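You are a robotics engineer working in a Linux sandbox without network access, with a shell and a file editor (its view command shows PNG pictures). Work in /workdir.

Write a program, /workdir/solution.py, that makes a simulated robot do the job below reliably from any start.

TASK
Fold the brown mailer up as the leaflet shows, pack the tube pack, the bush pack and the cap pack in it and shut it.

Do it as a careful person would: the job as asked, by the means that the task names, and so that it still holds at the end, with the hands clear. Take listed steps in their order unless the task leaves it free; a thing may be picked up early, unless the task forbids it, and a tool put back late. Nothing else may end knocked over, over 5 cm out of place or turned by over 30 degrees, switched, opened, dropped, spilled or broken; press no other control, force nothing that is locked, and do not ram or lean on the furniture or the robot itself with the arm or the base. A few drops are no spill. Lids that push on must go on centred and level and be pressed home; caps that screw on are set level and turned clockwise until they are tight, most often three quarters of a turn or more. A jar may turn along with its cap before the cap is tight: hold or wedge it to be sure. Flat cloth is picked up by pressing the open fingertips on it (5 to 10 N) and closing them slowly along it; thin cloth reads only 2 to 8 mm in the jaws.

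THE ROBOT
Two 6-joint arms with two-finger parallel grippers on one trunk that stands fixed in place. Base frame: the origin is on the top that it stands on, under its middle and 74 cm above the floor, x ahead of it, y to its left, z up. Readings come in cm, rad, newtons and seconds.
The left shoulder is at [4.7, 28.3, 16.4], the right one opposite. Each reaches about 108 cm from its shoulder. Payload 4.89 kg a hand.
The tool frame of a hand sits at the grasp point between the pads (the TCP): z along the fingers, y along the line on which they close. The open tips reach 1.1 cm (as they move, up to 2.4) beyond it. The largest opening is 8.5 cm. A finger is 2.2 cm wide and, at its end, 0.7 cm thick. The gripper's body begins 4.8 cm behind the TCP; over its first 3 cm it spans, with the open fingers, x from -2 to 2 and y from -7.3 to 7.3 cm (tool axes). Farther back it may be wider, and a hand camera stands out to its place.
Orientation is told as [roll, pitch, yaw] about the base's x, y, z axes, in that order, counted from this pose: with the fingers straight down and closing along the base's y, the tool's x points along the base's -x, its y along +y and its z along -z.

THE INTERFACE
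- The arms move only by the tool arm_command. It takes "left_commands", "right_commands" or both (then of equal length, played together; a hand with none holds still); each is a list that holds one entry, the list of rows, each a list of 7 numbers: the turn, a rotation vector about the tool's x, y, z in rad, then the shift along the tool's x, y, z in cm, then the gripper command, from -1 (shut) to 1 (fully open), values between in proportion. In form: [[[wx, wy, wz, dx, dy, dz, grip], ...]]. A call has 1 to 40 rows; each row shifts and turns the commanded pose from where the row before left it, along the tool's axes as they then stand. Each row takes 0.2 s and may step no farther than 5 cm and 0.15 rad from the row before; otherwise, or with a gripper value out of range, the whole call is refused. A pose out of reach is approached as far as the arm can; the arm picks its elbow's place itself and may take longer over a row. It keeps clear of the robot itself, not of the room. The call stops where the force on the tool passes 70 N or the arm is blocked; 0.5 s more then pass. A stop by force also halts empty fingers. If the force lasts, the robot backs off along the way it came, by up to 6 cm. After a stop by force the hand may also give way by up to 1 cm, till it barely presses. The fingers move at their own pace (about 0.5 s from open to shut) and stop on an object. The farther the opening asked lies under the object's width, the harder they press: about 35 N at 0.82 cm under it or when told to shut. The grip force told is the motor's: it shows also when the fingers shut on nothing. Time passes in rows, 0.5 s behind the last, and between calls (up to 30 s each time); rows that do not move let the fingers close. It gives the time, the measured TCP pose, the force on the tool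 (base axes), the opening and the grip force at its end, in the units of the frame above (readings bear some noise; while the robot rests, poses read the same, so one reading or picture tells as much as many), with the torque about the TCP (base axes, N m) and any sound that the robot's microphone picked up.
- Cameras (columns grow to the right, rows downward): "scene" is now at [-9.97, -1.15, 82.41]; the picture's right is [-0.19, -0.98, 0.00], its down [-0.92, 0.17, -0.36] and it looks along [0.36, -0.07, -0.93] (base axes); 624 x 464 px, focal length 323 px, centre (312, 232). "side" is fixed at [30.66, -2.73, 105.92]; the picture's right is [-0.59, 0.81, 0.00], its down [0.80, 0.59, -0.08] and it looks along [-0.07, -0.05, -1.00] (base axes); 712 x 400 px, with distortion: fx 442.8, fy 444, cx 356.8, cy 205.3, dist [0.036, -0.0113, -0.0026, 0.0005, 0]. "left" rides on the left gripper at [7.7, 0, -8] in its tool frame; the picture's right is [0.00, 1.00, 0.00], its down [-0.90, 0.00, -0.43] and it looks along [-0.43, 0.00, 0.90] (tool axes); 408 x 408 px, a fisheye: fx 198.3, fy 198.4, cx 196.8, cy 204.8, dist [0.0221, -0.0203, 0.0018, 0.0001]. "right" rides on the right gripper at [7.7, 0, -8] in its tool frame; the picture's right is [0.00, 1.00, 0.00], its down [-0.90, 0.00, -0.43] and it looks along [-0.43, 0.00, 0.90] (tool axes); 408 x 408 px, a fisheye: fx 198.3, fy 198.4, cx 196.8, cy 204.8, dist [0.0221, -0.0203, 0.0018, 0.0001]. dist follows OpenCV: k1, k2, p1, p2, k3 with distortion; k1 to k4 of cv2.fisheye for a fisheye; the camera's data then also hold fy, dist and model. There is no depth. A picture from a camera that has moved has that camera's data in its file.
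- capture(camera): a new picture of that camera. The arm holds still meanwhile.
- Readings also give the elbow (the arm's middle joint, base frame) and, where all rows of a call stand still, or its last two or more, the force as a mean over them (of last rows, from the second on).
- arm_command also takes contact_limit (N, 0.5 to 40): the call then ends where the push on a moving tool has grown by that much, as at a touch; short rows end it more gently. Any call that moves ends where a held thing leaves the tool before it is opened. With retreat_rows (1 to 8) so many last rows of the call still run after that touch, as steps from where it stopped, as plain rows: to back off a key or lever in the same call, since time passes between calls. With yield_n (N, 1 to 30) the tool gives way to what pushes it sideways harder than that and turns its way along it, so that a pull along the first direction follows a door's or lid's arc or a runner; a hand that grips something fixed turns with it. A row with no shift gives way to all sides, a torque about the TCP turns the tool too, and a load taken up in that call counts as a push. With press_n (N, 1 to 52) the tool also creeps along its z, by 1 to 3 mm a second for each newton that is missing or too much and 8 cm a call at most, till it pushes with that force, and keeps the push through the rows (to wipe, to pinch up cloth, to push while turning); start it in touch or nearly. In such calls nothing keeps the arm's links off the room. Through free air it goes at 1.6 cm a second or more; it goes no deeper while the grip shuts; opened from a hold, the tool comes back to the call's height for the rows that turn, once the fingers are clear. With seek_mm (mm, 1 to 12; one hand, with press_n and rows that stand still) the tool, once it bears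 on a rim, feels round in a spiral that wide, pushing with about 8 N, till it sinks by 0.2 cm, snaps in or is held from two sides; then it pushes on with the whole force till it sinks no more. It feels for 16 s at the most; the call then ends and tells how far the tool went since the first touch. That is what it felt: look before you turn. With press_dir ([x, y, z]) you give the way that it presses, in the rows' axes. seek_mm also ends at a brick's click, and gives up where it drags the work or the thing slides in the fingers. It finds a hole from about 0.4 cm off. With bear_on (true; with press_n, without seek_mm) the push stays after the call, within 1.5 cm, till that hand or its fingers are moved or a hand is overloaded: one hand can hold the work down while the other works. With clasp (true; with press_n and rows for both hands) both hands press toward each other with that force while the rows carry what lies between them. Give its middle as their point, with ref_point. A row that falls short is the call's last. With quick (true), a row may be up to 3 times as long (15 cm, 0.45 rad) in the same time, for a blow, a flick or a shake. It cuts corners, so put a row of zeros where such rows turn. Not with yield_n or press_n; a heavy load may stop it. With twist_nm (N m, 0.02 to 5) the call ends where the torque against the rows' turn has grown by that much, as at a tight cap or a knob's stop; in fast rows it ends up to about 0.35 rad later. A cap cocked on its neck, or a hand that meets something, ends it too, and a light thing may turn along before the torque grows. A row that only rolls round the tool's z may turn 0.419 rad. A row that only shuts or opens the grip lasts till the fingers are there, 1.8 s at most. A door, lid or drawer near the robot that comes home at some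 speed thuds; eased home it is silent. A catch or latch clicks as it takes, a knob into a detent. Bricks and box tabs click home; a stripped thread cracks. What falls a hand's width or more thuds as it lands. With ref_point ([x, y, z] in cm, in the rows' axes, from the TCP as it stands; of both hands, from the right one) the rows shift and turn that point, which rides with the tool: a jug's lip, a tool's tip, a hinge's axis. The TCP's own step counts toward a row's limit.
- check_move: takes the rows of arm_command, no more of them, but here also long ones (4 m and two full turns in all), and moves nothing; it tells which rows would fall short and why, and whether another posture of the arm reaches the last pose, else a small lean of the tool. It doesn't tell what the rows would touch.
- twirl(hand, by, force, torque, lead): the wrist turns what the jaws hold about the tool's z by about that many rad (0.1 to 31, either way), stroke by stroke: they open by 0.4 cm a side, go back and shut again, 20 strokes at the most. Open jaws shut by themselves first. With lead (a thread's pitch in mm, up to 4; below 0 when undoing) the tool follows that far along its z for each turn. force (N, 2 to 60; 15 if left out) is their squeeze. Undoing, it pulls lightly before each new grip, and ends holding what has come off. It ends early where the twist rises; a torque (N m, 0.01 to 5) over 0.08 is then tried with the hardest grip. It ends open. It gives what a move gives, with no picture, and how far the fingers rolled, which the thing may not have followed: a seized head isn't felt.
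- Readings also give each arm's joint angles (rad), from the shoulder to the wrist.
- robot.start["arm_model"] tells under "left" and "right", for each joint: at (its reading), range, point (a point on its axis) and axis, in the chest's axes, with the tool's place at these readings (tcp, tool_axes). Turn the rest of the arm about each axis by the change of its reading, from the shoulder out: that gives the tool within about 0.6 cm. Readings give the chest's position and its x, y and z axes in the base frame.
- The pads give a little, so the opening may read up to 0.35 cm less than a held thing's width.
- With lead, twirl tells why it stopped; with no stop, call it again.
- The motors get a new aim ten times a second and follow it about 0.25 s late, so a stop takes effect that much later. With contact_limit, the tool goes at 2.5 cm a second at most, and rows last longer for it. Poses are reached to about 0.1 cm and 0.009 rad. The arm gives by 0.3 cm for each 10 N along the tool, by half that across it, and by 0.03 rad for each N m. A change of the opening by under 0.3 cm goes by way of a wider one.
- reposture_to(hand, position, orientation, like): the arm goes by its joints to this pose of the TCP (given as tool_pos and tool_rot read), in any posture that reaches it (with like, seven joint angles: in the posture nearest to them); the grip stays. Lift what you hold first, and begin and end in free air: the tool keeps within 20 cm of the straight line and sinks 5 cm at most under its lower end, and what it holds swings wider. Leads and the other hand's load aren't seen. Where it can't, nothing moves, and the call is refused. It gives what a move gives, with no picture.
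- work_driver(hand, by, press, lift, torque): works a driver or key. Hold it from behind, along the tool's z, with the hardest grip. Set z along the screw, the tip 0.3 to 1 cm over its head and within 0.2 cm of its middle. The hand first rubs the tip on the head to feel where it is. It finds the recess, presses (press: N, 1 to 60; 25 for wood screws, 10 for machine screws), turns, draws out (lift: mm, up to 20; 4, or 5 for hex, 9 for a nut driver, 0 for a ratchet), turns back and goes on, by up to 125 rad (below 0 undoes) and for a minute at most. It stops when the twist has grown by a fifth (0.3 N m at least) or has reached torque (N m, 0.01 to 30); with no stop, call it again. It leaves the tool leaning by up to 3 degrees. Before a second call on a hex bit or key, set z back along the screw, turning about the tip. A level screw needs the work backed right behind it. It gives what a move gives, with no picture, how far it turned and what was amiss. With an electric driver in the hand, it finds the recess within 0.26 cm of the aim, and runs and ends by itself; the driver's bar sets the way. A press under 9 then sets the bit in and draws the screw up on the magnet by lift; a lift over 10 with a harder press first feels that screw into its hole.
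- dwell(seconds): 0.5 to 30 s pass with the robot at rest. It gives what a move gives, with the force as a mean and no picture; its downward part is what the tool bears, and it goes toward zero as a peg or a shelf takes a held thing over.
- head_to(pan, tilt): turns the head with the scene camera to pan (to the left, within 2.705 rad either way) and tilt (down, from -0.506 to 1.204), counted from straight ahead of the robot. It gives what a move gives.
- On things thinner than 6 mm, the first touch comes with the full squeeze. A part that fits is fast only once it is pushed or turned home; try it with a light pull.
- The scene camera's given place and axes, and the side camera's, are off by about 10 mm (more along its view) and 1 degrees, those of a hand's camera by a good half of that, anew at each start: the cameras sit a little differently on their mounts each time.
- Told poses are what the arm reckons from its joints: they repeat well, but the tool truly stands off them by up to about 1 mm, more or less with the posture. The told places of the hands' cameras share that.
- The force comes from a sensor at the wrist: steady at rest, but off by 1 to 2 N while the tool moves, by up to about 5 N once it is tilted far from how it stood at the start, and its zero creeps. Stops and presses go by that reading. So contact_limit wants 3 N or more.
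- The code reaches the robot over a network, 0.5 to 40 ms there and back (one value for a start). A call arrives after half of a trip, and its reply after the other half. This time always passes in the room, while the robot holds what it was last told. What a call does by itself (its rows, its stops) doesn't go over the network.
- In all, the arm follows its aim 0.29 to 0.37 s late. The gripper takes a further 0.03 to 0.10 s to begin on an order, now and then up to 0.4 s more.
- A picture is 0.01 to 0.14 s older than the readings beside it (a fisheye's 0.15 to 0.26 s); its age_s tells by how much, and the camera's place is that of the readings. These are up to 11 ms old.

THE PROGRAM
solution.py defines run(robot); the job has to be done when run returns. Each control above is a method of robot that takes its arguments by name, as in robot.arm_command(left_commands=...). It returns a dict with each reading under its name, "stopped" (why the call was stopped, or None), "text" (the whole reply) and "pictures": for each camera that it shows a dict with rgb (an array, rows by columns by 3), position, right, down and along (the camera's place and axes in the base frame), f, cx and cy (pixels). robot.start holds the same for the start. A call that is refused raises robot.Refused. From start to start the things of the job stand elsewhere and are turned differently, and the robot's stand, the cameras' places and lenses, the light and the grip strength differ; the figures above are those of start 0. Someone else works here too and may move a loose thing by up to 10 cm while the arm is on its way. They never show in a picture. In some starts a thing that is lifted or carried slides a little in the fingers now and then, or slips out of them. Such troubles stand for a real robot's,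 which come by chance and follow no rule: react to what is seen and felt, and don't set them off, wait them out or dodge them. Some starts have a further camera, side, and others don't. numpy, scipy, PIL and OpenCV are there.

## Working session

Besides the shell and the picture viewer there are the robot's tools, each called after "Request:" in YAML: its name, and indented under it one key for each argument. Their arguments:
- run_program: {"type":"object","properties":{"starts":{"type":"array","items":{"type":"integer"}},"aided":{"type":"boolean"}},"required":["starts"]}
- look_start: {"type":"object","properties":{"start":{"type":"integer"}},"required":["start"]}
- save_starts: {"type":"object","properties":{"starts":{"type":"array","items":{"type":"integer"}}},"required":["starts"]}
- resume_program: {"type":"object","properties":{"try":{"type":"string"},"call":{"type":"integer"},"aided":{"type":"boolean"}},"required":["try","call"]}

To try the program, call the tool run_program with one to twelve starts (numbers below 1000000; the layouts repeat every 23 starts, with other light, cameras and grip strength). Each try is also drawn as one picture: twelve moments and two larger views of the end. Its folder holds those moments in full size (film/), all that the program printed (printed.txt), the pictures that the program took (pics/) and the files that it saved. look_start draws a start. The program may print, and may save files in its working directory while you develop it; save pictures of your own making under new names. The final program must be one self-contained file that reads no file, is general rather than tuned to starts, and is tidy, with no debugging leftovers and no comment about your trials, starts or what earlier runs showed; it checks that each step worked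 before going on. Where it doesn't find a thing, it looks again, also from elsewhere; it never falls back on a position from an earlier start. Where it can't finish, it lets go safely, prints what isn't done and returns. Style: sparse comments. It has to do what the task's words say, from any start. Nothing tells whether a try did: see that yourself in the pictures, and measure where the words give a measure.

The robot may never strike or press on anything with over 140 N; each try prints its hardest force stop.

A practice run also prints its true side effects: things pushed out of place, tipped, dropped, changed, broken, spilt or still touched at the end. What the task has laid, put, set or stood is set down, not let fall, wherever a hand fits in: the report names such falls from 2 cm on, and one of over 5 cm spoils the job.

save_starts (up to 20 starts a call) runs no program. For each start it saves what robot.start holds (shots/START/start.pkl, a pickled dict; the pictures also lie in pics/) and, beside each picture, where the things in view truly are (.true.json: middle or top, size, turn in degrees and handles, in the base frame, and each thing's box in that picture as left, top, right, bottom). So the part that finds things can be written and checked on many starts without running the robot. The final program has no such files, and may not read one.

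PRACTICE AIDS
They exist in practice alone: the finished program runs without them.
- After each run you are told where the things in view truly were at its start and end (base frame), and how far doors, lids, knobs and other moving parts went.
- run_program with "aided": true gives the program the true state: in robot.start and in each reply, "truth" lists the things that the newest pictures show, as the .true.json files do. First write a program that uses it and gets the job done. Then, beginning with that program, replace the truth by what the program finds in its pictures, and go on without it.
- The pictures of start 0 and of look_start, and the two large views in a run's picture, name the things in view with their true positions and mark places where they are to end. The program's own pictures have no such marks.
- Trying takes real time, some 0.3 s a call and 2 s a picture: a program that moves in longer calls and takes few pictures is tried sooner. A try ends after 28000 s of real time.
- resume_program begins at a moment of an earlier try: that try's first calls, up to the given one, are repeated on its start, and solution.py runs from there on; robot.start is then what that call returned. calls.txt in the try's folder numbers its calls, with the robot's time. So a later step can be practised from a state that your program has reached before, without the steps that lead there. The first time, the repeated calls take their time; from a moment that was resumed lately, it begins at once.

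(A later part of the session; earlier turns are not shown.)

```bash
cd /workdir/src; sed -n 1,520p job.py
```

```text
# ---------------------------------------------------------------- the job

WORK = 29.5
PARKS = np.array([(38, 30, 30), (58, 30, 40), (50, 54, 36), (34, 78, 36), (8, 86, 36)], float)
GATES = np.array([(33, 24), (38, 38), (20, 21)], float)
SLOTS = {'tube': (0, -0.3), 'bush': (4.3, -1.1), 'cap': (4.3, -1.1)}


def hand(m):
    """Side m = 1 of the mailer belongs to the left hand, m = -1 to the right."""
    return 'left' if m > 0 else 'right'


def land(pose):
    """The last of the way down to the hard table top, slowly."""
    return [shifted(pose, d * UP) for d in (0.3, 0.22, 0.15, 0.1, 0.05, 0)]


def placed(state):
    return state['x'], state['y'], state['yaw']


Grip = namedtuple('Grip', 'cost cam tilt along width fits_box')


def grips(name):
    """Ways to hold a pack: the side that the camera is over, the wrist's tilt away from it, the place along the pack."""
    length, width, _ = PACKS[name]
    kinds = [(0, 0, width), (180, 0, width)]
    kinds += [(cam, along, width) for cam in (0, 180) for along in (-4, 4)] if length > 7.5 else [(90, 0, length), (270, 0, length)]
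    return sorted(Grip(0.01 * abs(tilt) + 0.2 * (i > 1), cam, tilt, along, held, abs(tilt) < 20 and held == width)
                  for tilt in (0, 15, -15, 30, -30, 45) for i, (cam, along, held) in enumerate(kinds))


def outline(name, pack):
    shape = box(*PACKS[name])
    return shape.place(pack, shape.rim, shape.owner)


def park_pose(h, i=0):
    return PARKS[i] * (1, SIDE[h], 1), DOWN, 1


def way_out(h, pose, around):
    """From a pose to the nearest park, straight up or else by a gate: the room left, that park and the way."""
    options, (x, y, z) = [], pose[0]
    for gate in ((x, y), *GATES * (1, np.sign(y))):
        i = int(np.linalg.norm(PARKS[:, :2] * (1, SIDE[h]) - gate, axis=1).argmin())
        way = [pose, (A(*gate, z), *pose[1:]), (A(*gate, max(z, 30)), *pose[1:]), park_pose(h, i)]
        options.append((min(path_margin(h, way, around, -3), 1.5), i, way))
        if options[-1][0] >= min(1.5, margin(h, pose, around) - 0.1):
            break
    return max(options, key=lambda o: o[0])


class Folder:
    """The folding moves. Poses are given in the mailer's frame, mirrored for m = -1."""

    def __init__(self, robot):
        self.robot, self.bot = robot, Bot(robot)
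        self.eyes = Eyes(robot, self.bot)
        self.state, self.holds, self.clicks, self.retry, self.looked = {}, {}, {1: 0, -1: 0}, 0, None

    def at(self, u, v, z, cam, az=0, lean=0, pitch=0, gap=0, m=1, where=None):
        """Fingertips at a point, the hand's camera towards cam, its wrist leaning towards az and pitched to the front."""
        if m < 0:
            u, cam, az = -u, 180 - cam, 180 - az
        x, y, yaw = where or placed(self.state)
        M, (c, s) = rot(UP, yaw), cs(az)
        R = M @ rot((-s, c, 0), lean) @ rot(X, pitch) @ rot(UP, cam + 180) @ DOWN
        return by_tips(A(x, y, 0) + M @ A(u, v, z), R, gap)

    def angle(self, crease):
        return self.state.get(crease, 0)

    def look(self, *unsure):
        if self.looked is self.bot.last and not unsure:
            return
        self.views = self.eyes.views()
        match, state = track_mailer(self.views, self.state, unsure)
        if match < 0.55:
            raise Stuck('the mailer is not seen as expected')
        self.state, self.looked = state, self.bot.last

    def approach(self, plan, z):
        """Take the hands to the poses that plan() gives, again if the mailer is no longer where it was."""
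        for _ in range(3):
            before = A(*placed(self.state))
            self.bot.move({h: self.bot.over(h, pose, z) for h, pose in plan().items()})
            self.look()
            moved = np.abs((A(*placed(self.state)) - before) * (1, 1, 0.3)).max()
            if moved < 1:
                return
            if moved > 2.5:
                break
        raise Stuck('the mailer has moved')

    def park(self, left=0, right=0):
        """Hands go from park to park in the order of the list."""
        ways = {}
        for h, i in (('left', left), ('right', right)):
            _, j, way = way_out(h, self.bot.cmd[h], keep_off(other(h), self.bot.cmd[other(h)]))
            ways[h] = way[1:] + [park_pose(h, k) for k in range(i, j, 1 if j > i else -1)][::-1]
        self.bot.move(ways)

    def free(self, *hands):
        for h in hands:
            if h in self.holds:
                self.holds.pop(h)()

    def withdraw(self, h, back=8):
        p, R, _ = self.bot.pose(h)
        grip = jaws(self.bot.opening(h) + 2.2)
        self.bot.go(h, [(p, R, grip)] * 2 + [(p - back * R[:, 2], R, grip)], step=3)

    def off_centre(self):
        x, y, yaw = placed(self.state)
        return not -1.2 < x - WORK < 2.8 or abs(y) > 2 or abs(wrap(yaw - 90)) > 7

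    # ---- lifting a flat panel by its edge

    def edge(self, hinge, out, r, m=1):
        """Poses of a finger's flat side on a panel's edge, by the panel's angle and the push in cm."""
        def pose(a, push, z=0.0):
            c, s = cs(a)
            u, v = A(*hinge) + A(*cs(out)) * (r * c + 1.1 - push + 0.2 * s)
            return self.at(u, v, z + (r - 0.008 * a) * s, out, m=m)
        return pose

    def lift(self, h, edge, stiff=True):
        bot, force = self.bot, 14 + 3 * self.retry
        bot.go(h, [edge(0, 2.2, 1)])
        bot.go(h, [edge(0, 2.2, 0.05)] * 2, step=0.3)
        z = self.ground = bot.pose(h)[0][2] - tip_len(-1) - 0.34
        push, outward = force / 30, unit(edge(0, 0)[0] - edge(0, 1)[0])
        bot.go(h, [edge(0, 2.2, 0.7), edge(0, -0.8, 0.7)])
        bot.go(h, land(edge(0, -0.8, z)) + [edge(0, push, z)] * 2, step=0.3)
        for _ in range(4 if stiff else 0):
            felt = bot.force(h) @ outward
            if felt > 0.8 * force:
                break
            push += (force - felt) / 30 if felt > 3 else 0.45
            bot.go(h, [edge(0, push, z)] * 2, step=0.3)
        bot.go(h, [edge(a, push + 0.002 * a, z) for a in (*np.arange(1.5, 16, 2), *range(18, 89, 5))])

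    def raise_flat(self, choices):
        """Pin the blank with one hand and lift a panel with the other. A choice is (crease, edge, pin point, pin camera)."""
        bot, plan = self.bot, {}

        def option(w, choice, lean):
            crease, edge, point, cam = choice
            pin = lambda z: self.at(*point, z, cam, *lean)
            room = min(margin(w, edge(*x), capsules(other(w), pin(0))) for x in ((0, -1), (88, 0)))
            return min(room, margin(other(w), pin(0)), 4), w, crease, edge, pin

        def hover():
            leans = [(0, 0)] + [(az, 12) for az in (20, 160, 90, 270)]
            _, *plan['best'] = max((option(*o) for o in product(SIDE, choices, leans)), key=lambda o: o[0])
            w, _, edge, pin = plan['best']
            return {other(w): pin(2), w: edge(0, 2.2, 2)}

        self.approach(hover, 14)
        w, crease, edge, pin = plan['best']
        bot.go(other(w), [pin(1), pin(-1), pin(-1)], step=0.3)
        self.lift(w, edge)
        bot.move({w: [edge(88, -3), edge(88, -7.5), edge(88, -7.5, 6)], other(w): [pin(-1), pin(-1), pin(12)]}, step=3)
        self.state[crease] = 42

    # ---- moving the mailer by a raised panel

    def handle(self, hinge, out, cam):
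        """Poses of the jaws round an upright panel, by the distance beyond its crease and the TCP's height."""
        def pose(d=0, z=3.6, gap=0, where=None):
            return self.at(*(A(*hinge) + d * A(*cs(out))), z - tip_len(jaws(gap)), cam, gap=gap, where=where)
        return pose

    def grab(self, h, G, idle=0):
        bot = self.bot
        self.approach(lambda: {h: G(2.4, 9.5, 8.5), other(h): park_pose(other(h), idle)}, max(13, self.height() + 4))
        bot.go(h, [G(2.4, 3.2, 8.5)], step=3)
        bot.go(h, [G(2.1, 3.2, 5.5), G(1.1, 3.3, 3), G(0, 3.5), G(0, 3.5), G()], step=0.6)
        self.check_pinch(h)

    def check_pinch(self, h):
        if self.bot.opening(h) < 0.12:
            raise Stuck('the jaws hold no card')

    def drag(self, h, G, *places):
        self.bot.go(h, [G(where=where) for where in places], step=1.5, turn=0.06)
        self.state.update(zip(('x', 'y', 'yaw'), places[-1]))
        self.check_pinch(h)

    def drop_handle(self, h, G):
        self.bot.go(h, [G(1.6, 3.4, 5.5), G(2.4, 3.2, 8.5), G(2.4, 3.2, 8.5), G(2.4, 10, 8.5)], step=2)

    def height(self):
        return MAILER.place(self.state, MAILER.rim, MAILER.owner)[:, 2].max()

    def front_handle(self, m):
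        return self.handle((5 * m, -5.9), 270, 90 - 90 * m)

    def front_side(self):
        """The side whose hand takes the front wall most easily."""
        return max((1, -1), key=lambda m: margin(hand(m), self.front_handle(m)(2.4, 3.2, 8.5)))

    def square_way(self, x):
        now = placed(self.state)
        return (max(now[0], min(x, 32)), *now[1:]), (x, 0, 90)

    def centre(self):
        if not self.off_centre():
            return
        if self.clicks[1]:
            return self.square_up(WORK)
        m = self.front_side()
        G = self.front_handle(m)
        self.free(*SIDE)
        self.grab(hand(m), G)
        self.drag(hand(m), G, *self.square_way(WORK + (1.3 if self.angle('front') < 70 else 0)))
        self.drop_handle(hand(m), G)
        self.look()

    # ---- turning a blank that lies with its lid away from the robot

    def turn_way(self, m):
        """Places of the blank while side flap m goes round by the front."""
        yaw = self.state['yaw']
        sweep = (90 - yaw) % 360 - (360 if m < 0 else 0)
        return [(17 + 8.7 * cs(a)[1], aside - 8.7 * cs(a)[0], a) for a, aside in np.linspace((yaw, 4 * m), (yaw + sweep, 0), 18)]

    def raise_handle(self):
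        def reach(m):
            return max(min(margin(h, self.at(u, 0, 0, 0, m=m)) for u in (17.5, 25)) for h in SIDE)

        m = max((1, -1), key=reach)
        self.raise_flat([(('inner', m), self.edge((16.83, v), 0, 6.87, m), (m * u, v), cam)
                         for v, u, cam in product((0, -1.3, 1.3), (8, 4, 0, -4), (0, 90, 180, 270))])

    def turn_round(self):
        m = max((1, -1), key=lambda m: self.angle(('inner', m)))
        way, options = self.turn_way(m), []
        for h, cam in product(SIDE, (90, 270)):
            G = self.handle((17.51 * m, 0), 90 - 90 * m, cam)
            poses = [G(2.4, 3.2, 8.5)] + [G(where=where) for where in way]
            options.append((path_margin(h, poses, keep_off(other(h), park_pose(other(h), 1))), h, G))
        _, h, G = max(options, key=lambda o: o[0])
        self.grab(h, G, 1)
        self.drag(h, G, *self.turn_way(m))
        self.drop_handle(h, G)
        self.look()
        press = lambda u, z: self.at(u, 0, z, 90, m=m)
        self.bot.go(h, [press(19.5, 9), press(19.5, 4), press(22, 1.5), press(22.5, 0.2), press(22.5, 0.2)], step=1)
        self.bot.wait(6)
        self.bot.go(h, [press(22.5, 10)])
        self.state['inner', m] = 10

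    # ---- front and back walls

    def raise_front(self):
        self.raise_flat([('front', self.edge((u, -5.9), 270, 6.5), (u, v), cam)
                         for u, v, cam in product((-6, -3.5, 3.5, 6), (2, 4.3), (0, 180))])

    def raise_back(self):
        """Crease the back wall by pinning it down and swinging the base over it."""
        m = self.front_side()
        bot, w, h, G = self.bot, hand(m), hand(-m), self.front_handle(m)
        self.grab(w, G)
        self.drag(w, G, *self.square_way(36.5))
        pin = lambda z, v=11.3: self.at(5, v, z, 90, 80, 32, m=-m)
        bot.go(h, bot.over(h, pin(1.2), 14 + self.angle('back') / 3))
        bot.go(h, [pin(-0.1)] * 2, step=0.3)

        def swing(a):
            lean, (c, s) = np.interp(a, [70, 140], [0, 30]), cs(a)
            return self.at(5, 5.9 - 11.8 * c + 1.15 * cs(lean)[1], 0.15 + 11.8 * s + 1.15 * cs(lean)[0], 0, 90, lean, m=m)

        bot.go(w, [swing(a) for a in range(0, 121, 5)])
        bot.go(h, [pin(2, 13), self.at(13, 19, 5, 90, 80, 25, m=-m), self.at(15, 19, 18, 90, m=-m),
                   self.at(26, 4, 24, 90, m=-m)], step=3)
        bot.go(w, [swing(a) for a in range(125, 141, 5)])
        bot.wait(5)
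        bot.go(w, [swing(a) for a in range(140, -1, -5)])
        self.state['back'] = 66
        self.drag(w, G, (WORK + 1.3, 0, 90))
        self.drop_handle(w, G)
        self.state.update(x=WORK, front=46)

    def pin_flap(self, m):
        """Pin the flat side flap m with two fingertips; the other hand waits over the other side."""
        h, pin = hand(m), lambda z, gap=6.8: self.at(16.3, 0, z, 270, gap=gap, m=m)
        self.free(other(h))
        self.centre()
        if h not in self.holds:
            self.approach(lambda: {h: pin(2), other(h): self.at(17, -4, 12, 0, m=-m)}, 16)
            self.bot.go(h, [pin(1), pin(-0.9), pin(-0.9)], step=0.3)
            self.holds[h] = lambda: self.bot.go(h, [pin(0.3), pin(0.8, 7.4), pin(12, 7.4)], step=3)
            self.look()

    def set_front(self):
        """Fold the front wall well past upright, so that it springs back to upright."""
        bot, w = self.bot, 'right'
        self.pin_flap(1)

        def push(a):
            c, s = cs(a)
            if a < 90:
                return self.at(-3, -6.6 - 6.4 * c - 0.15 * s, max(0.5, 6.5 * s - 1.8), 180)
            return self.at(-3, -6.4 - 5 * c - 0.15 * s, 0.15 + 5 * s - 0.15 * c, 180)

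        bot.go(w, bot.over(w, push(15), 11))
        bot.go(w, [push(a) for a in (*range(40, 151, 10), 154, 154)])
        bot.wait(5)
        bot.go(w, [push(a) for a in (*range(144, 59, -12), 60)] + [shifted(push(60), 6 * UP), self.at(-17, -4, 12, 180)])
        self.state.update({'front': 85, ('front ear', 1): -10, ('front ear', -1): -10})

    # ---- ears and side walls

    def back_ear(self, m):
        bot, w = self.bot, hand(m)
        self.pin_flap(-m)

        def push(a):
            (c, s), gap = cs(a), np.interp(a, [0, 90, 130], [8.5, 4.5, 2.5])
            v = 6.05 - 4.2 * s + np.interp(a, [60, 110], [0, 0.4]) - gap / 2
            return self.at(11.3 + 4.2 * c + 0.15 * s, v, np.interp(a, [30, 90], [1.4, 2.3]), 0,
                           np.interp(a, [80, 130], [0, -50]), 12, gap=gap, m=m)

        behind = lambda u, v, z: self.at(u, v - 4.25, z, 0, 0, 12, gap=8.5, m=m)
        bot.go(w, bot.over(w, behind(17.5, 7, 9), 12) + [behind(16.5, 9.3, 4), behind(15.3, 9.3, 1.5)], step=4)
        bot.go(w, [push(a) for a in (*range(0, 91, 15), 100, 115, 130, 130)], step=1.5)
        bot.wait(3)
        away = [self.at(16, v, z, 0, gap=4, m=m) for v, z in ((-0.5, 3), (-1.5, 10))]
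        bot.go(w, [push(a) for a in range(115, 59, -18)] + away, step=2)
        self.state.update({'back': 61, ('back ear', m): 73})

    def front_ear(self, m):
        bot, w = self.bot, hand(m)
        self.pin_flap(-m)

        def twist(a, gap=0.5, z=2.8, dv=0):
            c, s = cs(a)
            return self.at(10 + 4.2 * c, -5.9 + 4.2 * s + dv, z, a, gap=gap, m=m)

        first = int(max(0, self.angle(('front ear', m))))
        bot.go(w, bot.over(w, twist(first, 5, 8.5, -1), 9) + [twist(first, 5, dv=-1), twist(first, 2.5, dv=-0.5)], step=4)
        bot.go(w, [twist(first)] + [twist(a) for a in (*range(first, 150, 8), 152)])
        bot.wait(4)
        bot.go(w, [twist(a) for a in range(144, 87, -8)] + [twist(88, 2), twist(88, 2), twist(88, 2, 9),
                                                           self.at(19, -2, 12, 0, m=m)])
        self.state['front ear', m] = 86

    def steady(self, m):
        """Hold the mailer by its other side while side m is creased."""
        if m > 0:
            self.pin_flap(-1)
        else:
            self.square_up(WORK)

    def crease_inner(self, m):
        self.steady(m)
        bot, w, edge = self.bot, hand(m), self.edge((16.83, -1.5), 0, 6.87, m)
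        bot.go(w, bot.over(w, edge(0, 2.2, 6), 11))
        self.lift(w, edge, self.angle(('inner', m)) < 5)

        def push(a):
            c, s = cs(a)
            return self.at(18.2 + 4.8 * c + 0.15 * s, -1.7, 0.15 + 4.8 * s - 0.15 * c, 0, m=m)

        bot.go(w, [self.at(19.5, -1.6, 6, 0, m=m)] + [push(a) for a in (*range(90, 146, 11), 150, 150)], step=2)
        bot.go(w, [self.at(u, -1.7, z, 0, m=m) for u, z in ((16, 5), (19, 5), (23.2, 4.5))], step=2)
        self.state['inner', m] = 73

    def crease_outer(self, m):
        self.steady(m)
        bot, w, edge, z = self.bot, hand(m), self.edge((10.33, -1), 0, 7.33, m), self.ground
        push = 0.35 + 0.2 * self.retry
        bot.go(w, bot.over(w, self.at(23.2, -1, 4.5, 0, m=m), 0) + [self.at(23.2, -1, 1, 0, m=m), edge(0, -1, z + 0.5)], step=2)
        bot.go(w, land(edge(0, -0.8, z)) + [edge(0, push, z)] * 2, step=0.3)
        bot.go(w, [edge(a, push + 0.002 * a, z) for a in (*np.arange(1.5, 16, 2), *range(18, 89, 5))])
        bot.go(w, [edge(88, -2), edge(88, -7), edge(88, -7, 5)], step=3)
        self.state['outer', m] = 42

    def hold_lid(self):
        """The right hand draws the lid forward and holds it, and with it the back wall, upright."""
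        def pose(v, z, gap=8.5, pitch=0):
            return self.at(-4.5, v - gap / 2, z, 180, pitch=pitch, gap=gap)

        def leave():
            way = [pose(6.2, 20.5, 0, 4), pose(8.3, 20.5, 4), pose(8.3, 20.5, 4), pose(8.3, 27, 4), self.at(-22, -1, 26, 180)]
            self.bot.go('right', way, step=3)

        self.free('right')
        self.centre()
        self.approach(lambda: {'right': pose(21.5, 24)}, 28)
        way = [(21.5, 17.5), (17, 17.5), (13, 19.5), (6.5, 20.5), (6.5, 20.5, 6), (6.5, 20.5, 3.5), (6.5, 20.5, 1.5),
               (6.35, 20.5, 0), (6.35, 20.5, 0), (6.2, 20.25, 0, 4), (6.2, 20.25, 0, 4)]
        self.bot.go('right', [pose(*x) for x in way], step=2)
        self.check_pinch('right')
        self.state['back'] = 86
        self.look()
        return leave

    def roll(self, m):
        """Roll the inner wall over the ears, keep it loosely between the pads and seat its tabs with the palm."""
        bot, w = self.bot, hand(m)
        leave_lid = self.hold_lid() if m > 0 else self.steady(m)

        def P(u, z, lean=0, gap=0.9, finger=1, v=2.5):
            (c, s), half = cs(lean), finger * max(gap, 1) / 2
            return self.at(u - half * c, v, z + half * s + 0.9, 90, 0, lean, 33, gap, m)

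        def seat(u, gap, v):
            press = lambda z: P(u, z, 0, gap, v=v)
            bot.go(w, [press(1.7)] * 2 + [press(0.3)] * 2 + [press(0)] * 2 + [press(-0.3)] * 2, step=0.2)
            depth = -0.3 - np.clip((46 - bot.force(w)[2]) / 30, 0, 1.2)
            bot.go(w, [press(depth)] * 3, step=0.1)
            bot.go(w, [press(1.7)], step=1)

        lead = lambda *x: P(*x, finger=-1)
        bot.go(w, bot.over(w, lead(17.5, 13, 15, 7.5), 14) + [lead(17.5, 9.3, 20, 7.5)])
        bot.go(w, [lead(12.5, 9.3, 33, 7.5), lead(11.3, 8.3, 35, 7.5)] + [lead(10.5, 7.5, 35, gap) for gap in (7.5, 6.3, 5.1, 4.1)]
               + [P(12.1, 5.1, 35, 4.1), P(10.6, 5.1, 30, 4.6), P(10.55, 4.9, 15, 4.2), P(10.55, 4.5, 0, 3.7)], step=1, turn=0.1)
        bot.heard = ''
        bot.go(w, [P(10.5, z, 0, gap) for z, gap in ((3.8, 2.9), (3.3, 2.2), (2.5, 1.6), (1.7, 1.6), (1.7, 0.7))], step=0.4)
        for u, gap, v in ((10.5, 0.7, 2.5), (10.5, 0.5, 3.3), (10.65, 1.2, 1.8), (10.4, 0.7, 2.5)):
            if bot.heard.count('click') < 2:
                seat(u, gap, v)
        if 'click' in bot.heard:
            seat(10.5, 1.3, 2.5)
        bot.go(w, [P(10.5, 1.7, 0, 2.5)] * 3)
        self.clicks[m] = bot.heard.count('click')
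        if not self.clicks[m]:
            self.state.update({('outer', m): 48, ('top', m): 33, ('inner', m): 75})
            raise Stuck('the tabs did not click')
        self.state.update({(name, m): 90 for name in ('outer', 'top', 'inner', 'front ear', 'back ear')})
        if m > 0:
            self.hold_wall()
            leave_lid()
        else:
            bot.go(w, [self.wall_pose(m, 3, back) for back in (0, 0, 8)], step=3)

    def wall_pose(self, m, gap, back=0):
        return self.at(10, -0.35 * back, 3 + back, 90, pitch=20, gap=gap, m=m)

    def hold_wall(self):
        self.bot.go('left', [self.wall_pose(1, gap) for gap in (3, 1.5, 0.5, 0.5)], step=2)
        self.holds['left'] = lambda: self.withdraw('left')
        if self.bot.opening('left') < 0.65:
            raise Stuck('the jaws do not hold the side wall')

    def square_up(self, x):
        """Hold the finished side wall with the left hand, with the mailer square in front of the robot."""
        if 'left' not in self.holds:
            self.park()
            self.approach(lambda: {'left': self.wall_pose(1, 4, 8)}, 16)
            self.bot.go('left', [self.wall_pose(1, 4)], step=2)
            self.hold_wall()
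        now = A(*placed(self.state))
        if np.abs((now - (x, 0, 90)) * (1, 1, 0.3)).max() > 0.6:
            (p, R, grip), Q = self.bot.cmd['left'], rot(UP, 90 - now[2])
            self.bot.go('left', [(A(x, 0, 0) + Q @ (p - now * (1, 1, 0)), Q @ R, grip)], step=1, turn=0.06)
            self.state.update(x=x, y=0, yaw=90)
            self.look()

    # ---- lid

    def fold_tuck(self):
        bot, w = self.bot, 'right'
        self.square_up(WORK + 0.7)

        def twist(a, gap=0.5, r=2.4):
            c, s = cs(a - 6)
            return self.at(-4, 7.6 - r * s, 18 + r * c, 180, pitch=a - 6, gap=gap)

        first = int(max(0, self.angle('tuck')))
        bot.go(w, bot.over(w, twist(first + 6, 8.5, 8), 27) + [twist(first + 6, 8.5)])
        bot.go(w, [twist(first + 6, 4), twist(first, 1.5), twist(first)] + [twist(a) for a in (*range(first, 110, 8), 112)])
        bot.wait(2)
        bot.go(w, [twist(a) for a in range(104, 63, -8)] + [twist(62, 2.5), twist(62, 2.5), twist(62, 2.5, 9),
                                                           self.at(-18, -8, 24, 180, pitch=30, gap=2.5)])
        self.state['tuck'] = 62

    def wing_pose(self, m, fold, lid, gap=0.5, back=0, dv=0):
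        x, y, yaw = placed(self.state)
        M, L, (c, s) = rot(UP, yaw), rot(X, lid), cs(48)
        W = L @ rot(UP, -m * fold)
        along, top = -W @ A(m * c, 0, s), W @ A(-m * s, 0, c)
        p = A(0, 5.9 + dv, 6.65) + L @ A(m * 9.2, 0, 7) + W @ A(m * 2.6, 0, 0) - along * back
        return by_tips(A(x, y, 0) + M @ p, M @ np.column_stack([top, np.cross(along, top), along]), gap)

    def fold_wings(self):
        """Both hands turn the wings in and draw the lid forward until they are inside the walls; the left holds on."""
        bot, lid = self.bot, max(0, self.angle('lid'))

        def pose(m, fold, *more):
            return self.wing_pose(m, max(fold, np.clip(self.angle(('wing', m)), 0, 80)), *more)

        def both(way):
            bot.move({hand(m): [pose(m, *x) for x in way] for m in (1, -1)}, step=3)

        def leave(m):
            bot.go(hand(m), [pose(m, 92, 54, 2.4)] * 3 + [pose(m, 92, 52, 2.4, 7)], step=3)
            bot.go(hand(m), [self.at(20, -14, 20, 90, pitch=40, m=m)])

        self.centre()
        self.free(*SIDE)
        self.approach(lambda: {hand(m): pose(m, 0, lid, 6, 6, 0.7) for m in (1, -1)}, 22)
        both([(0, lid, 6, 0, 0.7), (0, lid, 3, 0, 0.5), (0, lid, 1.5), (0, lid), (0, lid)]
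             + [(a, 0) for a in (*range(0, 97, 8), 100)] + [(97, 0, 0)] * 3)
        for h in SIDE:
            self.check_pinch(h)
        both([(97, a, 0) for a in range(5, 26, 5)] + [(95, a, 0) for a in range(30, 51, 5)] + [(92, 54, 0)])
        self.holds['left'] = lambda: leave(1)
        self.state.update({'lid': 52, ('wing', 1): 89, ('wing', -1): 89})
        leave(-1)

    def shut(self):
        """Two fingertips, one on the lid and one on the tuck, steer the tuck inside the front wall."""
```

```bash
cd /workdir/src; sed -n 520,890p job.py
```

```text
        """Two fingertips, one on the lid and one on the tuck, steer the tuck inside the front wall."""
        bot, w, h = self.bot, 'right', 'left'

        def straddle(lid, tuck, wider=0, back=0):
            way = lambda a: A(-cs(a)[1], cs(a)[0])
            pitch = lid + tuck / 2 - 90
            v, z = A(6.3, 6.65) + 11.47 * way(lid) + (back - 4 * cs(tuck / 2)[1]) * way(pitch)
            return self.at(-2, v, z, 180, pitch=pitch, gap=8 * cs(tuck / 2)[0] + 0.3 + wider)

        def press(lid, gap=7.5):
            c, s = cs(lid)
            return self.at(-2, 6.3 - 7.5 * s + 0.15 * c - gap / 2, 6.8 + 7.5 * c + 0.15 * s, 180, gap=gap)

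        def gently(way, limit, step=1):
            bot.go(w, way, step=step, turn=0.08, contact_limit=limit)
            if bot.last['stopped']:
                raise Stuck('the lid is jammed')

        if self.angle('lid') < 36:
            self.fold_wings()
        stop, lid = lambda v, z: self.at(7, v, z, 0, 80, 22), min(self.angle('lid'), 52)
        self.approach(lambda: {w: straddle(lid, 66, 1.5, 5)}, 24)
        gently([straddle(lid - 2, 66, 1.5), straddle(lid, 72)], 15)
        self.free(h)
        bot.go(h, bot.over(h, stop(10, 6), 22) + [stop(8, 4), stop(7.3, 3)], step=4)
        gently([straddle(*x) for x in ((lid, 90), (53, 105), (56, 110), (61, 110), (67, 108))] + [press(68, 6), press(70)], 15)
        gently([press(a) for a in (80, 88, 92, 92)], 25, 0.4)
        self.state.update(lid=94, tuck=85)
        bot.wait(8)
        bot.go(w, [press(a) for a in (88, 80, 60)], step=0.4)
        bot.move({w: [press(40), self.at(-20, -3, 16, 180, gap=8.5)], h: [stop(10, 14), self.at(20, -3, 16, 0, gap=8.5)]})


class Job(Folder):
    """Finds the things, moves the packs and takes the steps in their order."""

    def __init__(self, robot):
        super().__init__(robot)
        self.packs, self.failed, self.carrying, self.todo = {}, [], None, 'find the mailer'

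    def survey(self):
        """Look at the flat blank from two sides; its outline also tells how the cameras sit."""
        bot, mounts = self.bot, self.eyes.mounts
        self.robot.head_to(pan=0, tilt=1.2)
        for _ in range(3):
            bot.move({h: bot.over(h, (A(30, 17 * m, 30), DOWN, -1), 40) for h, m in SIDE.items()})
            first = self.eyes.views()
            bot.move({h: [self.at(22, -33, 20, 0, 300, 15, m=m, where=(0, 0, 90))] for h, m in SIDE.items()})
            self.views = first + self.eyes.views()
            match, self.state = track_mailer(self.views, {}, mounts=mounts)
            shift = A(*placed(track_mailer(self.views[3:4], self.state)[1])) - placed(track_mailer(first[:1], self.state)[1])
            if match > 0.75 and np.abs(shift[:2]).max() < 0.6:
                self.packs = {name: find_pack(name, self.views) for name in PACKS}
                return
            for mount in mounts.values():
                mount[:] = 0
        raise Stuck('the flat blank is not seen')

    def seek(self, name):
        """Look for a pack all over the table, from one place after another."""
        self.free(*SIDE)
        self.park()
        for x, y, i in ((38, 30, 0), (30, 14, 0), (42, 50, 1), (34, 78, 2)):
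            self.bot.move({h: [(A(x, y * m, 34), DOWN, -1)] for h, m in SIDE.items()})
            self.packs[name] = find_pack(name, self.eyes.views())
            if self.packs[name]:
                break
        self.park()
        if not self.packs[name]:
            raise Stuck('the %s pack is not seen' % name)
        self.packs[name]['z'] = 0.3 * self.inside(name)

    # ---- packs

    def local(self, name):
        """A pack's outline in the mailer's frame."""
        P = outline(name, self.packs[name]) - (self.state['x'], self.state['y'], 0)
        return (P @ rot(UP, self.state['yaw']))[:, :2]

    def inside(self, name):
        return bool(self.clicks[-1] and self.packs[name] and (np.abs(self.local(name).mean(0)) < (9.5, 5.9)).all())

    def packed(self, name):
        return self.inside(name) and np.abs(self.local(name)[:, 0]).max() < 9.1 and self.local(name)[:, 1].min() > -5

    def obstacles(self, name, state=None):
        P = MAILER.place(state or self.state, MAILER.fill[:, :3], MAILER.fill[:, 3].astype(int))
        found = [(p, p, 0.9) for p in P[P[:, 2] > 2]]
        for neighbour, pack in self.packs.items():
            if pack and neighbour != name and not self.inside(neighbour):
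                length, width, _ = PACKS[neighbour]
                middle, half = A(pack['x'], pack['y'], -0.5), A(*cs(pack['yaw']), 0) * (length - width) / 2
                found.append((middle - half, middle + half, width / 2))
        return found

    def grasp(self, pack, grip, gap, back=0):
        z = pack['z'] + 0.35 + 1.1 * abs(cs(grip.tilt)[1])
        p, R, _ = self.at(grip.along, 0, z, grip.cam, grip.cam + 180, grip.tilt, gap=grip.width, where=placed(pack))
        return p - back * R[:, 2], R, jaws(gap)

    def plan_carry(self, name, goals):
        """The way to take a pack to one of the goals that leaves most room, or None."""
        pack, around, best = self.packs[name], self.obstacles(name), (-0.7, None)
        lid = [(p, p, 0) for p in MAILER.place(self.state, MAILER.rim, MAILER.owner) if p[2] > 12]
        for grip, idle, h in product(grips(name), range(len(PARKS)), SIDE):
            cost = grip.cost + 0.1 * idle + self.failed.count((name, h, grip))
            if best[0] >= 1.5 - cost or pack['z'] and not grip.fits_box:
                continue
            near = around + keep_off(other(h), park_pose(other(h), idle))
            hover, grasp = self.grasp(pack, grip, 8.5, 12 if pack['z'] else 8), self.grasp(pack, grip, grip.width + 2.6)
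            room = min(1.5, margin(h, hover, near), 1.5 if pack['z'] else margin(h, grasp, near))
            if best[0] >= room - cost:
                continue
            entry, start, way_in = way_out(h, hover, near)
            for (i, goal), turn, route in product(enumerate(goals), (0, 180, -180), range(len(GATES) + 2)):
                extra = cost + 0.02 * i + 0.7 * (goal['z'] < goals[0]['z']) + 0.1 * (route > 0) + 0.9 * (route > len(GATES))
                if best[0] >= min(room, entry) - extra or goal['z'] and not grip.fits_box:
                    continue
                goal = {**goal, 'yaw': pack['yaw'] + wrap(goal['yaw'] - pack['yaw'], 180) + turn}
                end = self.grasp(goal, grip, 6)
                end = gaps(capsules(h, end)[:8], lid).min() + 0.5 if goal['z'] else margin(h, shifted(end, 10 * UP), near)
                if end - extra > best[0]:
                    way = self.carry_way(pack, goal, grip, route)
                    score = min(room, entry, end, path_margin(h, way, near, best[0] + extra)) - extra
                    if score > best[0]:
                        best = score, (h, grip, goal, route, way_in[::-1], {h: start, other(h): idle})
        return best[1]

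    def carry_way(self, pack, goal, grip, route):
        """Low over the table (route 0), by one of the gates, or high; it ends above the goal."""
        x, y, _ = placed(self.state)
        side, high = np.sign(pack['y'] - y), route > len(GATES)
        lift = 28 if high else 9.5 if pack['z'] else 2.6
        stops = [(*placed(pack), lift)]
        if 0 < route and not high:
            stops.append((*GATES[route - 1] * (1, side), pack['yaw'], lift))
        if not goal['z']:
            stops.append((*placed(goal), lift))
        else:
            if lift < 9:
                stops += [(x + 3, y + 23 * side, goal['yaw'], z) for z in (lift, 9.3)]
            stops += [(goal['x'] + 2, goal['y'], goal['yaw'], z) for z in (max(lift, 9.3), 9.3)]
        places = stops[:1]
        for a, b in zip(stops, stops[1:]):
            places += list(np.linspace(a, b, int(abs(b[2] - a[2]) / 15) + 2)[1:])
        return [self.grasp(dict(zip(('x', 'y', 'yaw', 'z'), place)), grip, grip.width - 1.2) for place in places]

    def find_again(self, name, h):
        """Look at a pack from above. False if it is no longer where it was."""
        before = self.packs[name]
        self.look()
        pack = find_pack(name, self.own_view(h), before, 4)
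        if pack and np.hypot(pack['x'] - before['x'], pack['y'] - before['y']) < 2:
            pack['yaw'] = before['yaw'] + wrap(pack['yaw'] - before['yaw'], 180)
            self.packs[name] = pack
            return abs(pack['yaw'] - before['yaw']) < 20
        self.packs[name] = find_pack(name, self.views, before, 13)
        return False

    def checked_plan(self, name, goals):
        """Park the hands for the best plan that the robot itself finds within reach."""
        pack = self.packs[name]
        for _ in range(5):
            plan = self.plan_carry(name, goals)
            if not plan:
                break
            h, grip, goal, route, way_in, parks = plan
            self.park(**parks)
            self.failed.append((name, h, grip))
            way = self.carry_way(pack, goal, grip, route)
            if self.bot.reaches(h, [*way_in, self.grasp(pack, grip, 7), *way[::2], self.grasp(goal, grip, 5)]):
                return plan[:-1]
        raise Stuck('the %s pack is out of reach' % name)

    def carry(self, name, goals):
        bot = self.bot
        self.free(*SIDE)
        h, grip, goal, route, way_in = self.checked_plan(name, goals)
        bot.go(h, way_in)
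        if not self.find_again(name, h):
            self.failed.pop()
            raise Stuck('the %s pack has moved' % name)
        pack, width = self.packs[name], grip.width
        gap = width + (1.2 if pack['z'] else 2.6)
        bot.go(h, [self.grasp(pack, grip, gap, back) for back in (8, 8, 2.5)], step=3)
        bot.go(h, [self.grasp(pack, grip, gap)], step=0.5, contact_limit=10)
        bot.go(h, [(*bot.cmd[h][:2], jaws(width + more)) for more in (0.5, -0.3, -1.2, -1.2, -1.2)])
        self.packs[name], self.carrying = None, h
        way = self.carry_way(pack, goal, grip, route)
        for part in (way[:1], way[1:-3], way[-3:]):
            if part:
                bot.go(h, part, step=2.5, turn=0.1)
            if bot.opening(h) < width - 0.8:
                self.carrying = None
                raise Stuck('the %s pack is not in the jaws' % name)
        self.set_down(h, self.grasp(goal, grip, width - 1.2), width)
        self.packs[name] = goal
        self.failed.pop()
        if goal['z']:
            self.inspect(h)
        else:
            self.find_again(name, h)
            self.park()

    def set_down(self, h, pose, width):
        bot = self.bot
        bot.go(h, [shifted(pose, UP * min(7, bot.cmd[h][0][2] - pose[0][2]))], step=1.5)
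        bot.go(h, [shifted(pose, -0.25 * UP)], step=0.5, contact_limit=7)
        p, R, _ = bot.cmd[h]
        self.carrying = None
        bot.go(h, [(p + 0.1 * UP, R, jaws(width + 0.6))] * 3 + [(p + 3 * UP, R, jaws(width + 0.6))], step=1)
        bot.go(h, [shifted(bot.cmd[h], 7 * UP)], step=2.5)

    def own_view(self, h):
        return [v for v in self.views if v.name == h]

    def swept(self):
        """Points of the table over which the blank and the hands are still to pass."""
        if self.clicks[-1]:
            return grid(WORK, 0, 12, 17, 1)
        places = [placed(self.state)]
        if abs(wrap(places[0][2] - 90)) > 60:
            places += self.turn_way(1) + self.turn_way(-1)[::-1] + [(25.7, 0, 90)]
        places += [(max(places[-1][0], 32), *places[-1][1:]), (36.5, 0, 90), (WORK - 4, 0, 90)]
        points = [grid(WORK + 1, 0, 5, 27.5, 1)]
        for a, b in zip(np.array(places), np.array(places[1:])):
            for f in np.linspace(0, 1, 7):
                where = a + f * A(*(b - a)[:2], wrap(b[2] - a[2]))
                points.append(MAILER.place(dict(zip(('x', 'y', 'yaw'), where)), MAILER.rim[::2], MAILER.owner[::2]))
        return np.vstack(points)

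    def spots(self, name):
        """Free places beside the work at which a hand reaches a pack easily."""
        others = [outline(n, p) for n, p in self.packs.items() if n != name and p]
        taken, side = cKDTree(np.vstack([self.swept()] + others)[:, :2]), np.sign(self.packs[name]['y'])
        spots = [dict(x=x, y=y * m, z=0, yaw=90) for x, m in product((31.8, 25), (side, -side))
                 for y in np.arange(24, 50 - PACKS[name][0] / 2, 1.5)]
        return [s for s in spots if taken.query(outline(name, s)[:, :2])[0].min() > 2.8][::2]

    def clear_away(self, name):
        if not self.packs[name]:
            self.seek(name)
        if not self.out_of_way(name):
            self.carry(name, self.spots(name))

    def out_of_way(self, name):
        if not self.packs[name]:
            return False
        now, least = (cKDTree(P[:, :2]).query(outline(name, self.packs[name])[:, :2])[0].min()
                      for P in (MAILER.place(self.state, MAILER.rim, MAILER.owner), self.swept()))
        return least > np.clip(now - 0.2, 0.6, 1.2)

    def slots(self, name):
        """The places on the mailer's floor that are farthest from the packs in it."""
        u, v = SLOTS[name]
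        places = [self.at(m * u, v, 0, 0)[0] for m in (1, -1)]
        places = [dict(x=x, y=y, z=0.3, yaw=self.state['yaw']) for x, y, _ in places]
        others = [A(*placed(self.packs[n])[:2]) for n in ('bush', 'cap') if n != name and self.inside(n)]
        return [max(places, key=lambda p: np.linalg.norm(placed(p)[:2] - others[0]))] if others else places[:1 + (u > 0)]

    def inspect(self, h):
        """Look into the mailer from above and find the packs that should be in it."""
        inside = [name for name in PACKS if self.inside(name)]
        self.bot.go(h, self.bot.over(h, self.at(-4, -3, 13, 0, gap=8.5, m=SIDE[h]), 14))
        self.look()
        for name in inside:
            self.packs[name] = find_pack(name, self.own_view(h), {**self.state, 'z': 0.3}, 8)

    def pack(self, name):
        self.centre()
        if not self.packs[name]:
            self.seek(name)
        if not self.packed(name):
            self.carry(name, self.slots(name) + ([] if self.inside(name) else self.spots(name)))

    def push_back(self, name):
        """Slide a pack along the floor to the back wall."""
        bot = self.bot
        h = min(SIDE, key=lambda h: abs(bot.cmd[h][0][1]))
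        edge = self.local(name)
        tips = lambda v, z, pitch=0: self.at(edge[:, 0].mean(), v, z, 270, pitch=pitch, gap=4)
        first = max(edge[:, 1].min() - 1.7, -4.4)
        bot.go(h, bot.over(h, tips(first, 9), 14) + [tips(first, 4)], step=3)
        bot.go(h, [tips(first, 0.8)], step=0.5, contact_limit=7)
        last = 4.75 - PACKS[name][1]
        bot.go(h, [tips(last, 0.9, 16), tips(last - 1, 0.9, 14)], step=0.5)
        bot.go(h, [tips(-2, 11, 8)], step=3)
        self.inspect(h)

    # ---- the sequence

    def back_off(self):
        """Let go of everything and take the hands clear."""
        bot = self.bot
        if self.carrying:
            p, R, grip = bot.cmd[self.carrying]
            self.set_down(self.carrying, (A(p[0], p[1], 2.5), R, grip), bot.opening(self.carrying))
        for h in sorted(SIDE, key=lambda h: (h in self.holds, -bot.cmd[h][0][2])):
            if h in self.holds:
                self.free(h)
            elif bot.cmd[h][0][2] < 28:
                self.withdraw(h)
        self.park()

    def step(self, words, action, done, *unsure):
        """Do something until a look shows that it is done."""
        self.todo, why = words, None
        for self.retry in range(6):
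            try:
                if why:
                    self.back_off()
                    self.look(*unsure)
                why = None
                if not done():
                    action()
                    self.look(*unsure)
                if done():
                    return
            except Stuck as trouble:
                why = trouble
        raise Stuck(why or 'it did not hold')

    def fold(self, words, action, crease, least, *args):
        self.step(words, lambda: action(*args), lambda: self.angle(crease) > least, crease)

    def run(self):
        self.survey()
        for name in PACKS:
            self.step('move the %s pack aside' % name, lambda: self.clear_away(name), lambda: self.out_of_way(name))
        faces_away = lambda: abs(wrap(self.state['yaw'] - 90)) < 60
        flaps = ('inner', 1), ('inner', -1)
        self.step('lift a flap', self.raise_handle, lambda: faces_away() or max(map(self.angle, flaps)) > 20, *flaps)
        self.step('turn the blank round', self.turn_round, faces_away)
        self.fold('raise the front wall', self.raise_front, 'front', 20)
        self.fold('raise the back wall', self.raise_back, 'back', 40)
        self.fold('set the front wall upright', self.set_front, 'front', 70)
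        for m in (-1, 1):
            self.fold('turn in a back ear', self.back_ear, ('back ear', m), 35, m)
            self.fold('turn in a front ear', self.front_ear, ('front ear', m), 45, m)
        for m in (1, -1):
            self.fold('crease an inner wall', self.crease_inner, ('inner', m), 40, m)
            self.fold('raise a side wall', self.crease_outer, ('outer', m), 20, m)
            self.step('roll a side wall over the ears', lambda: self.roll(m), lambda: self.clicks[m])
        for name in PACKS:
            self.step('pack the %s pack' % name, lambda: self.pack(name), lambda: self.packed(name))
            if name == 'tube':
                self.step('push the tube pack to the back', lambda: self.push_back(name),
                          lambda: not self.packs[name] or self.local(name)[:, 1].mean() > 3)
        self.fold('fold the tuck flap', self.fold_tuck, 'tuck', 40)
        self.step('fold the wings in and shut the lid', self.shut, lambda: self.angle('lid') + self.angle('back') > 168,
                  'lid', ('wing', 1), ('wing', -1))
        self.park()


def run(robot):
    job = Job(robot)
    try:
        job.run()
    except (Stuck, robot.Refused) as trouble:
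        print('Not done: %s (%s), nor the steps after it.' % (job.todo, trouble))
        try:
            job.back_off()
        except (Stuck, robot.Refused):
            print('The hands could not be taken fully clear.')
```

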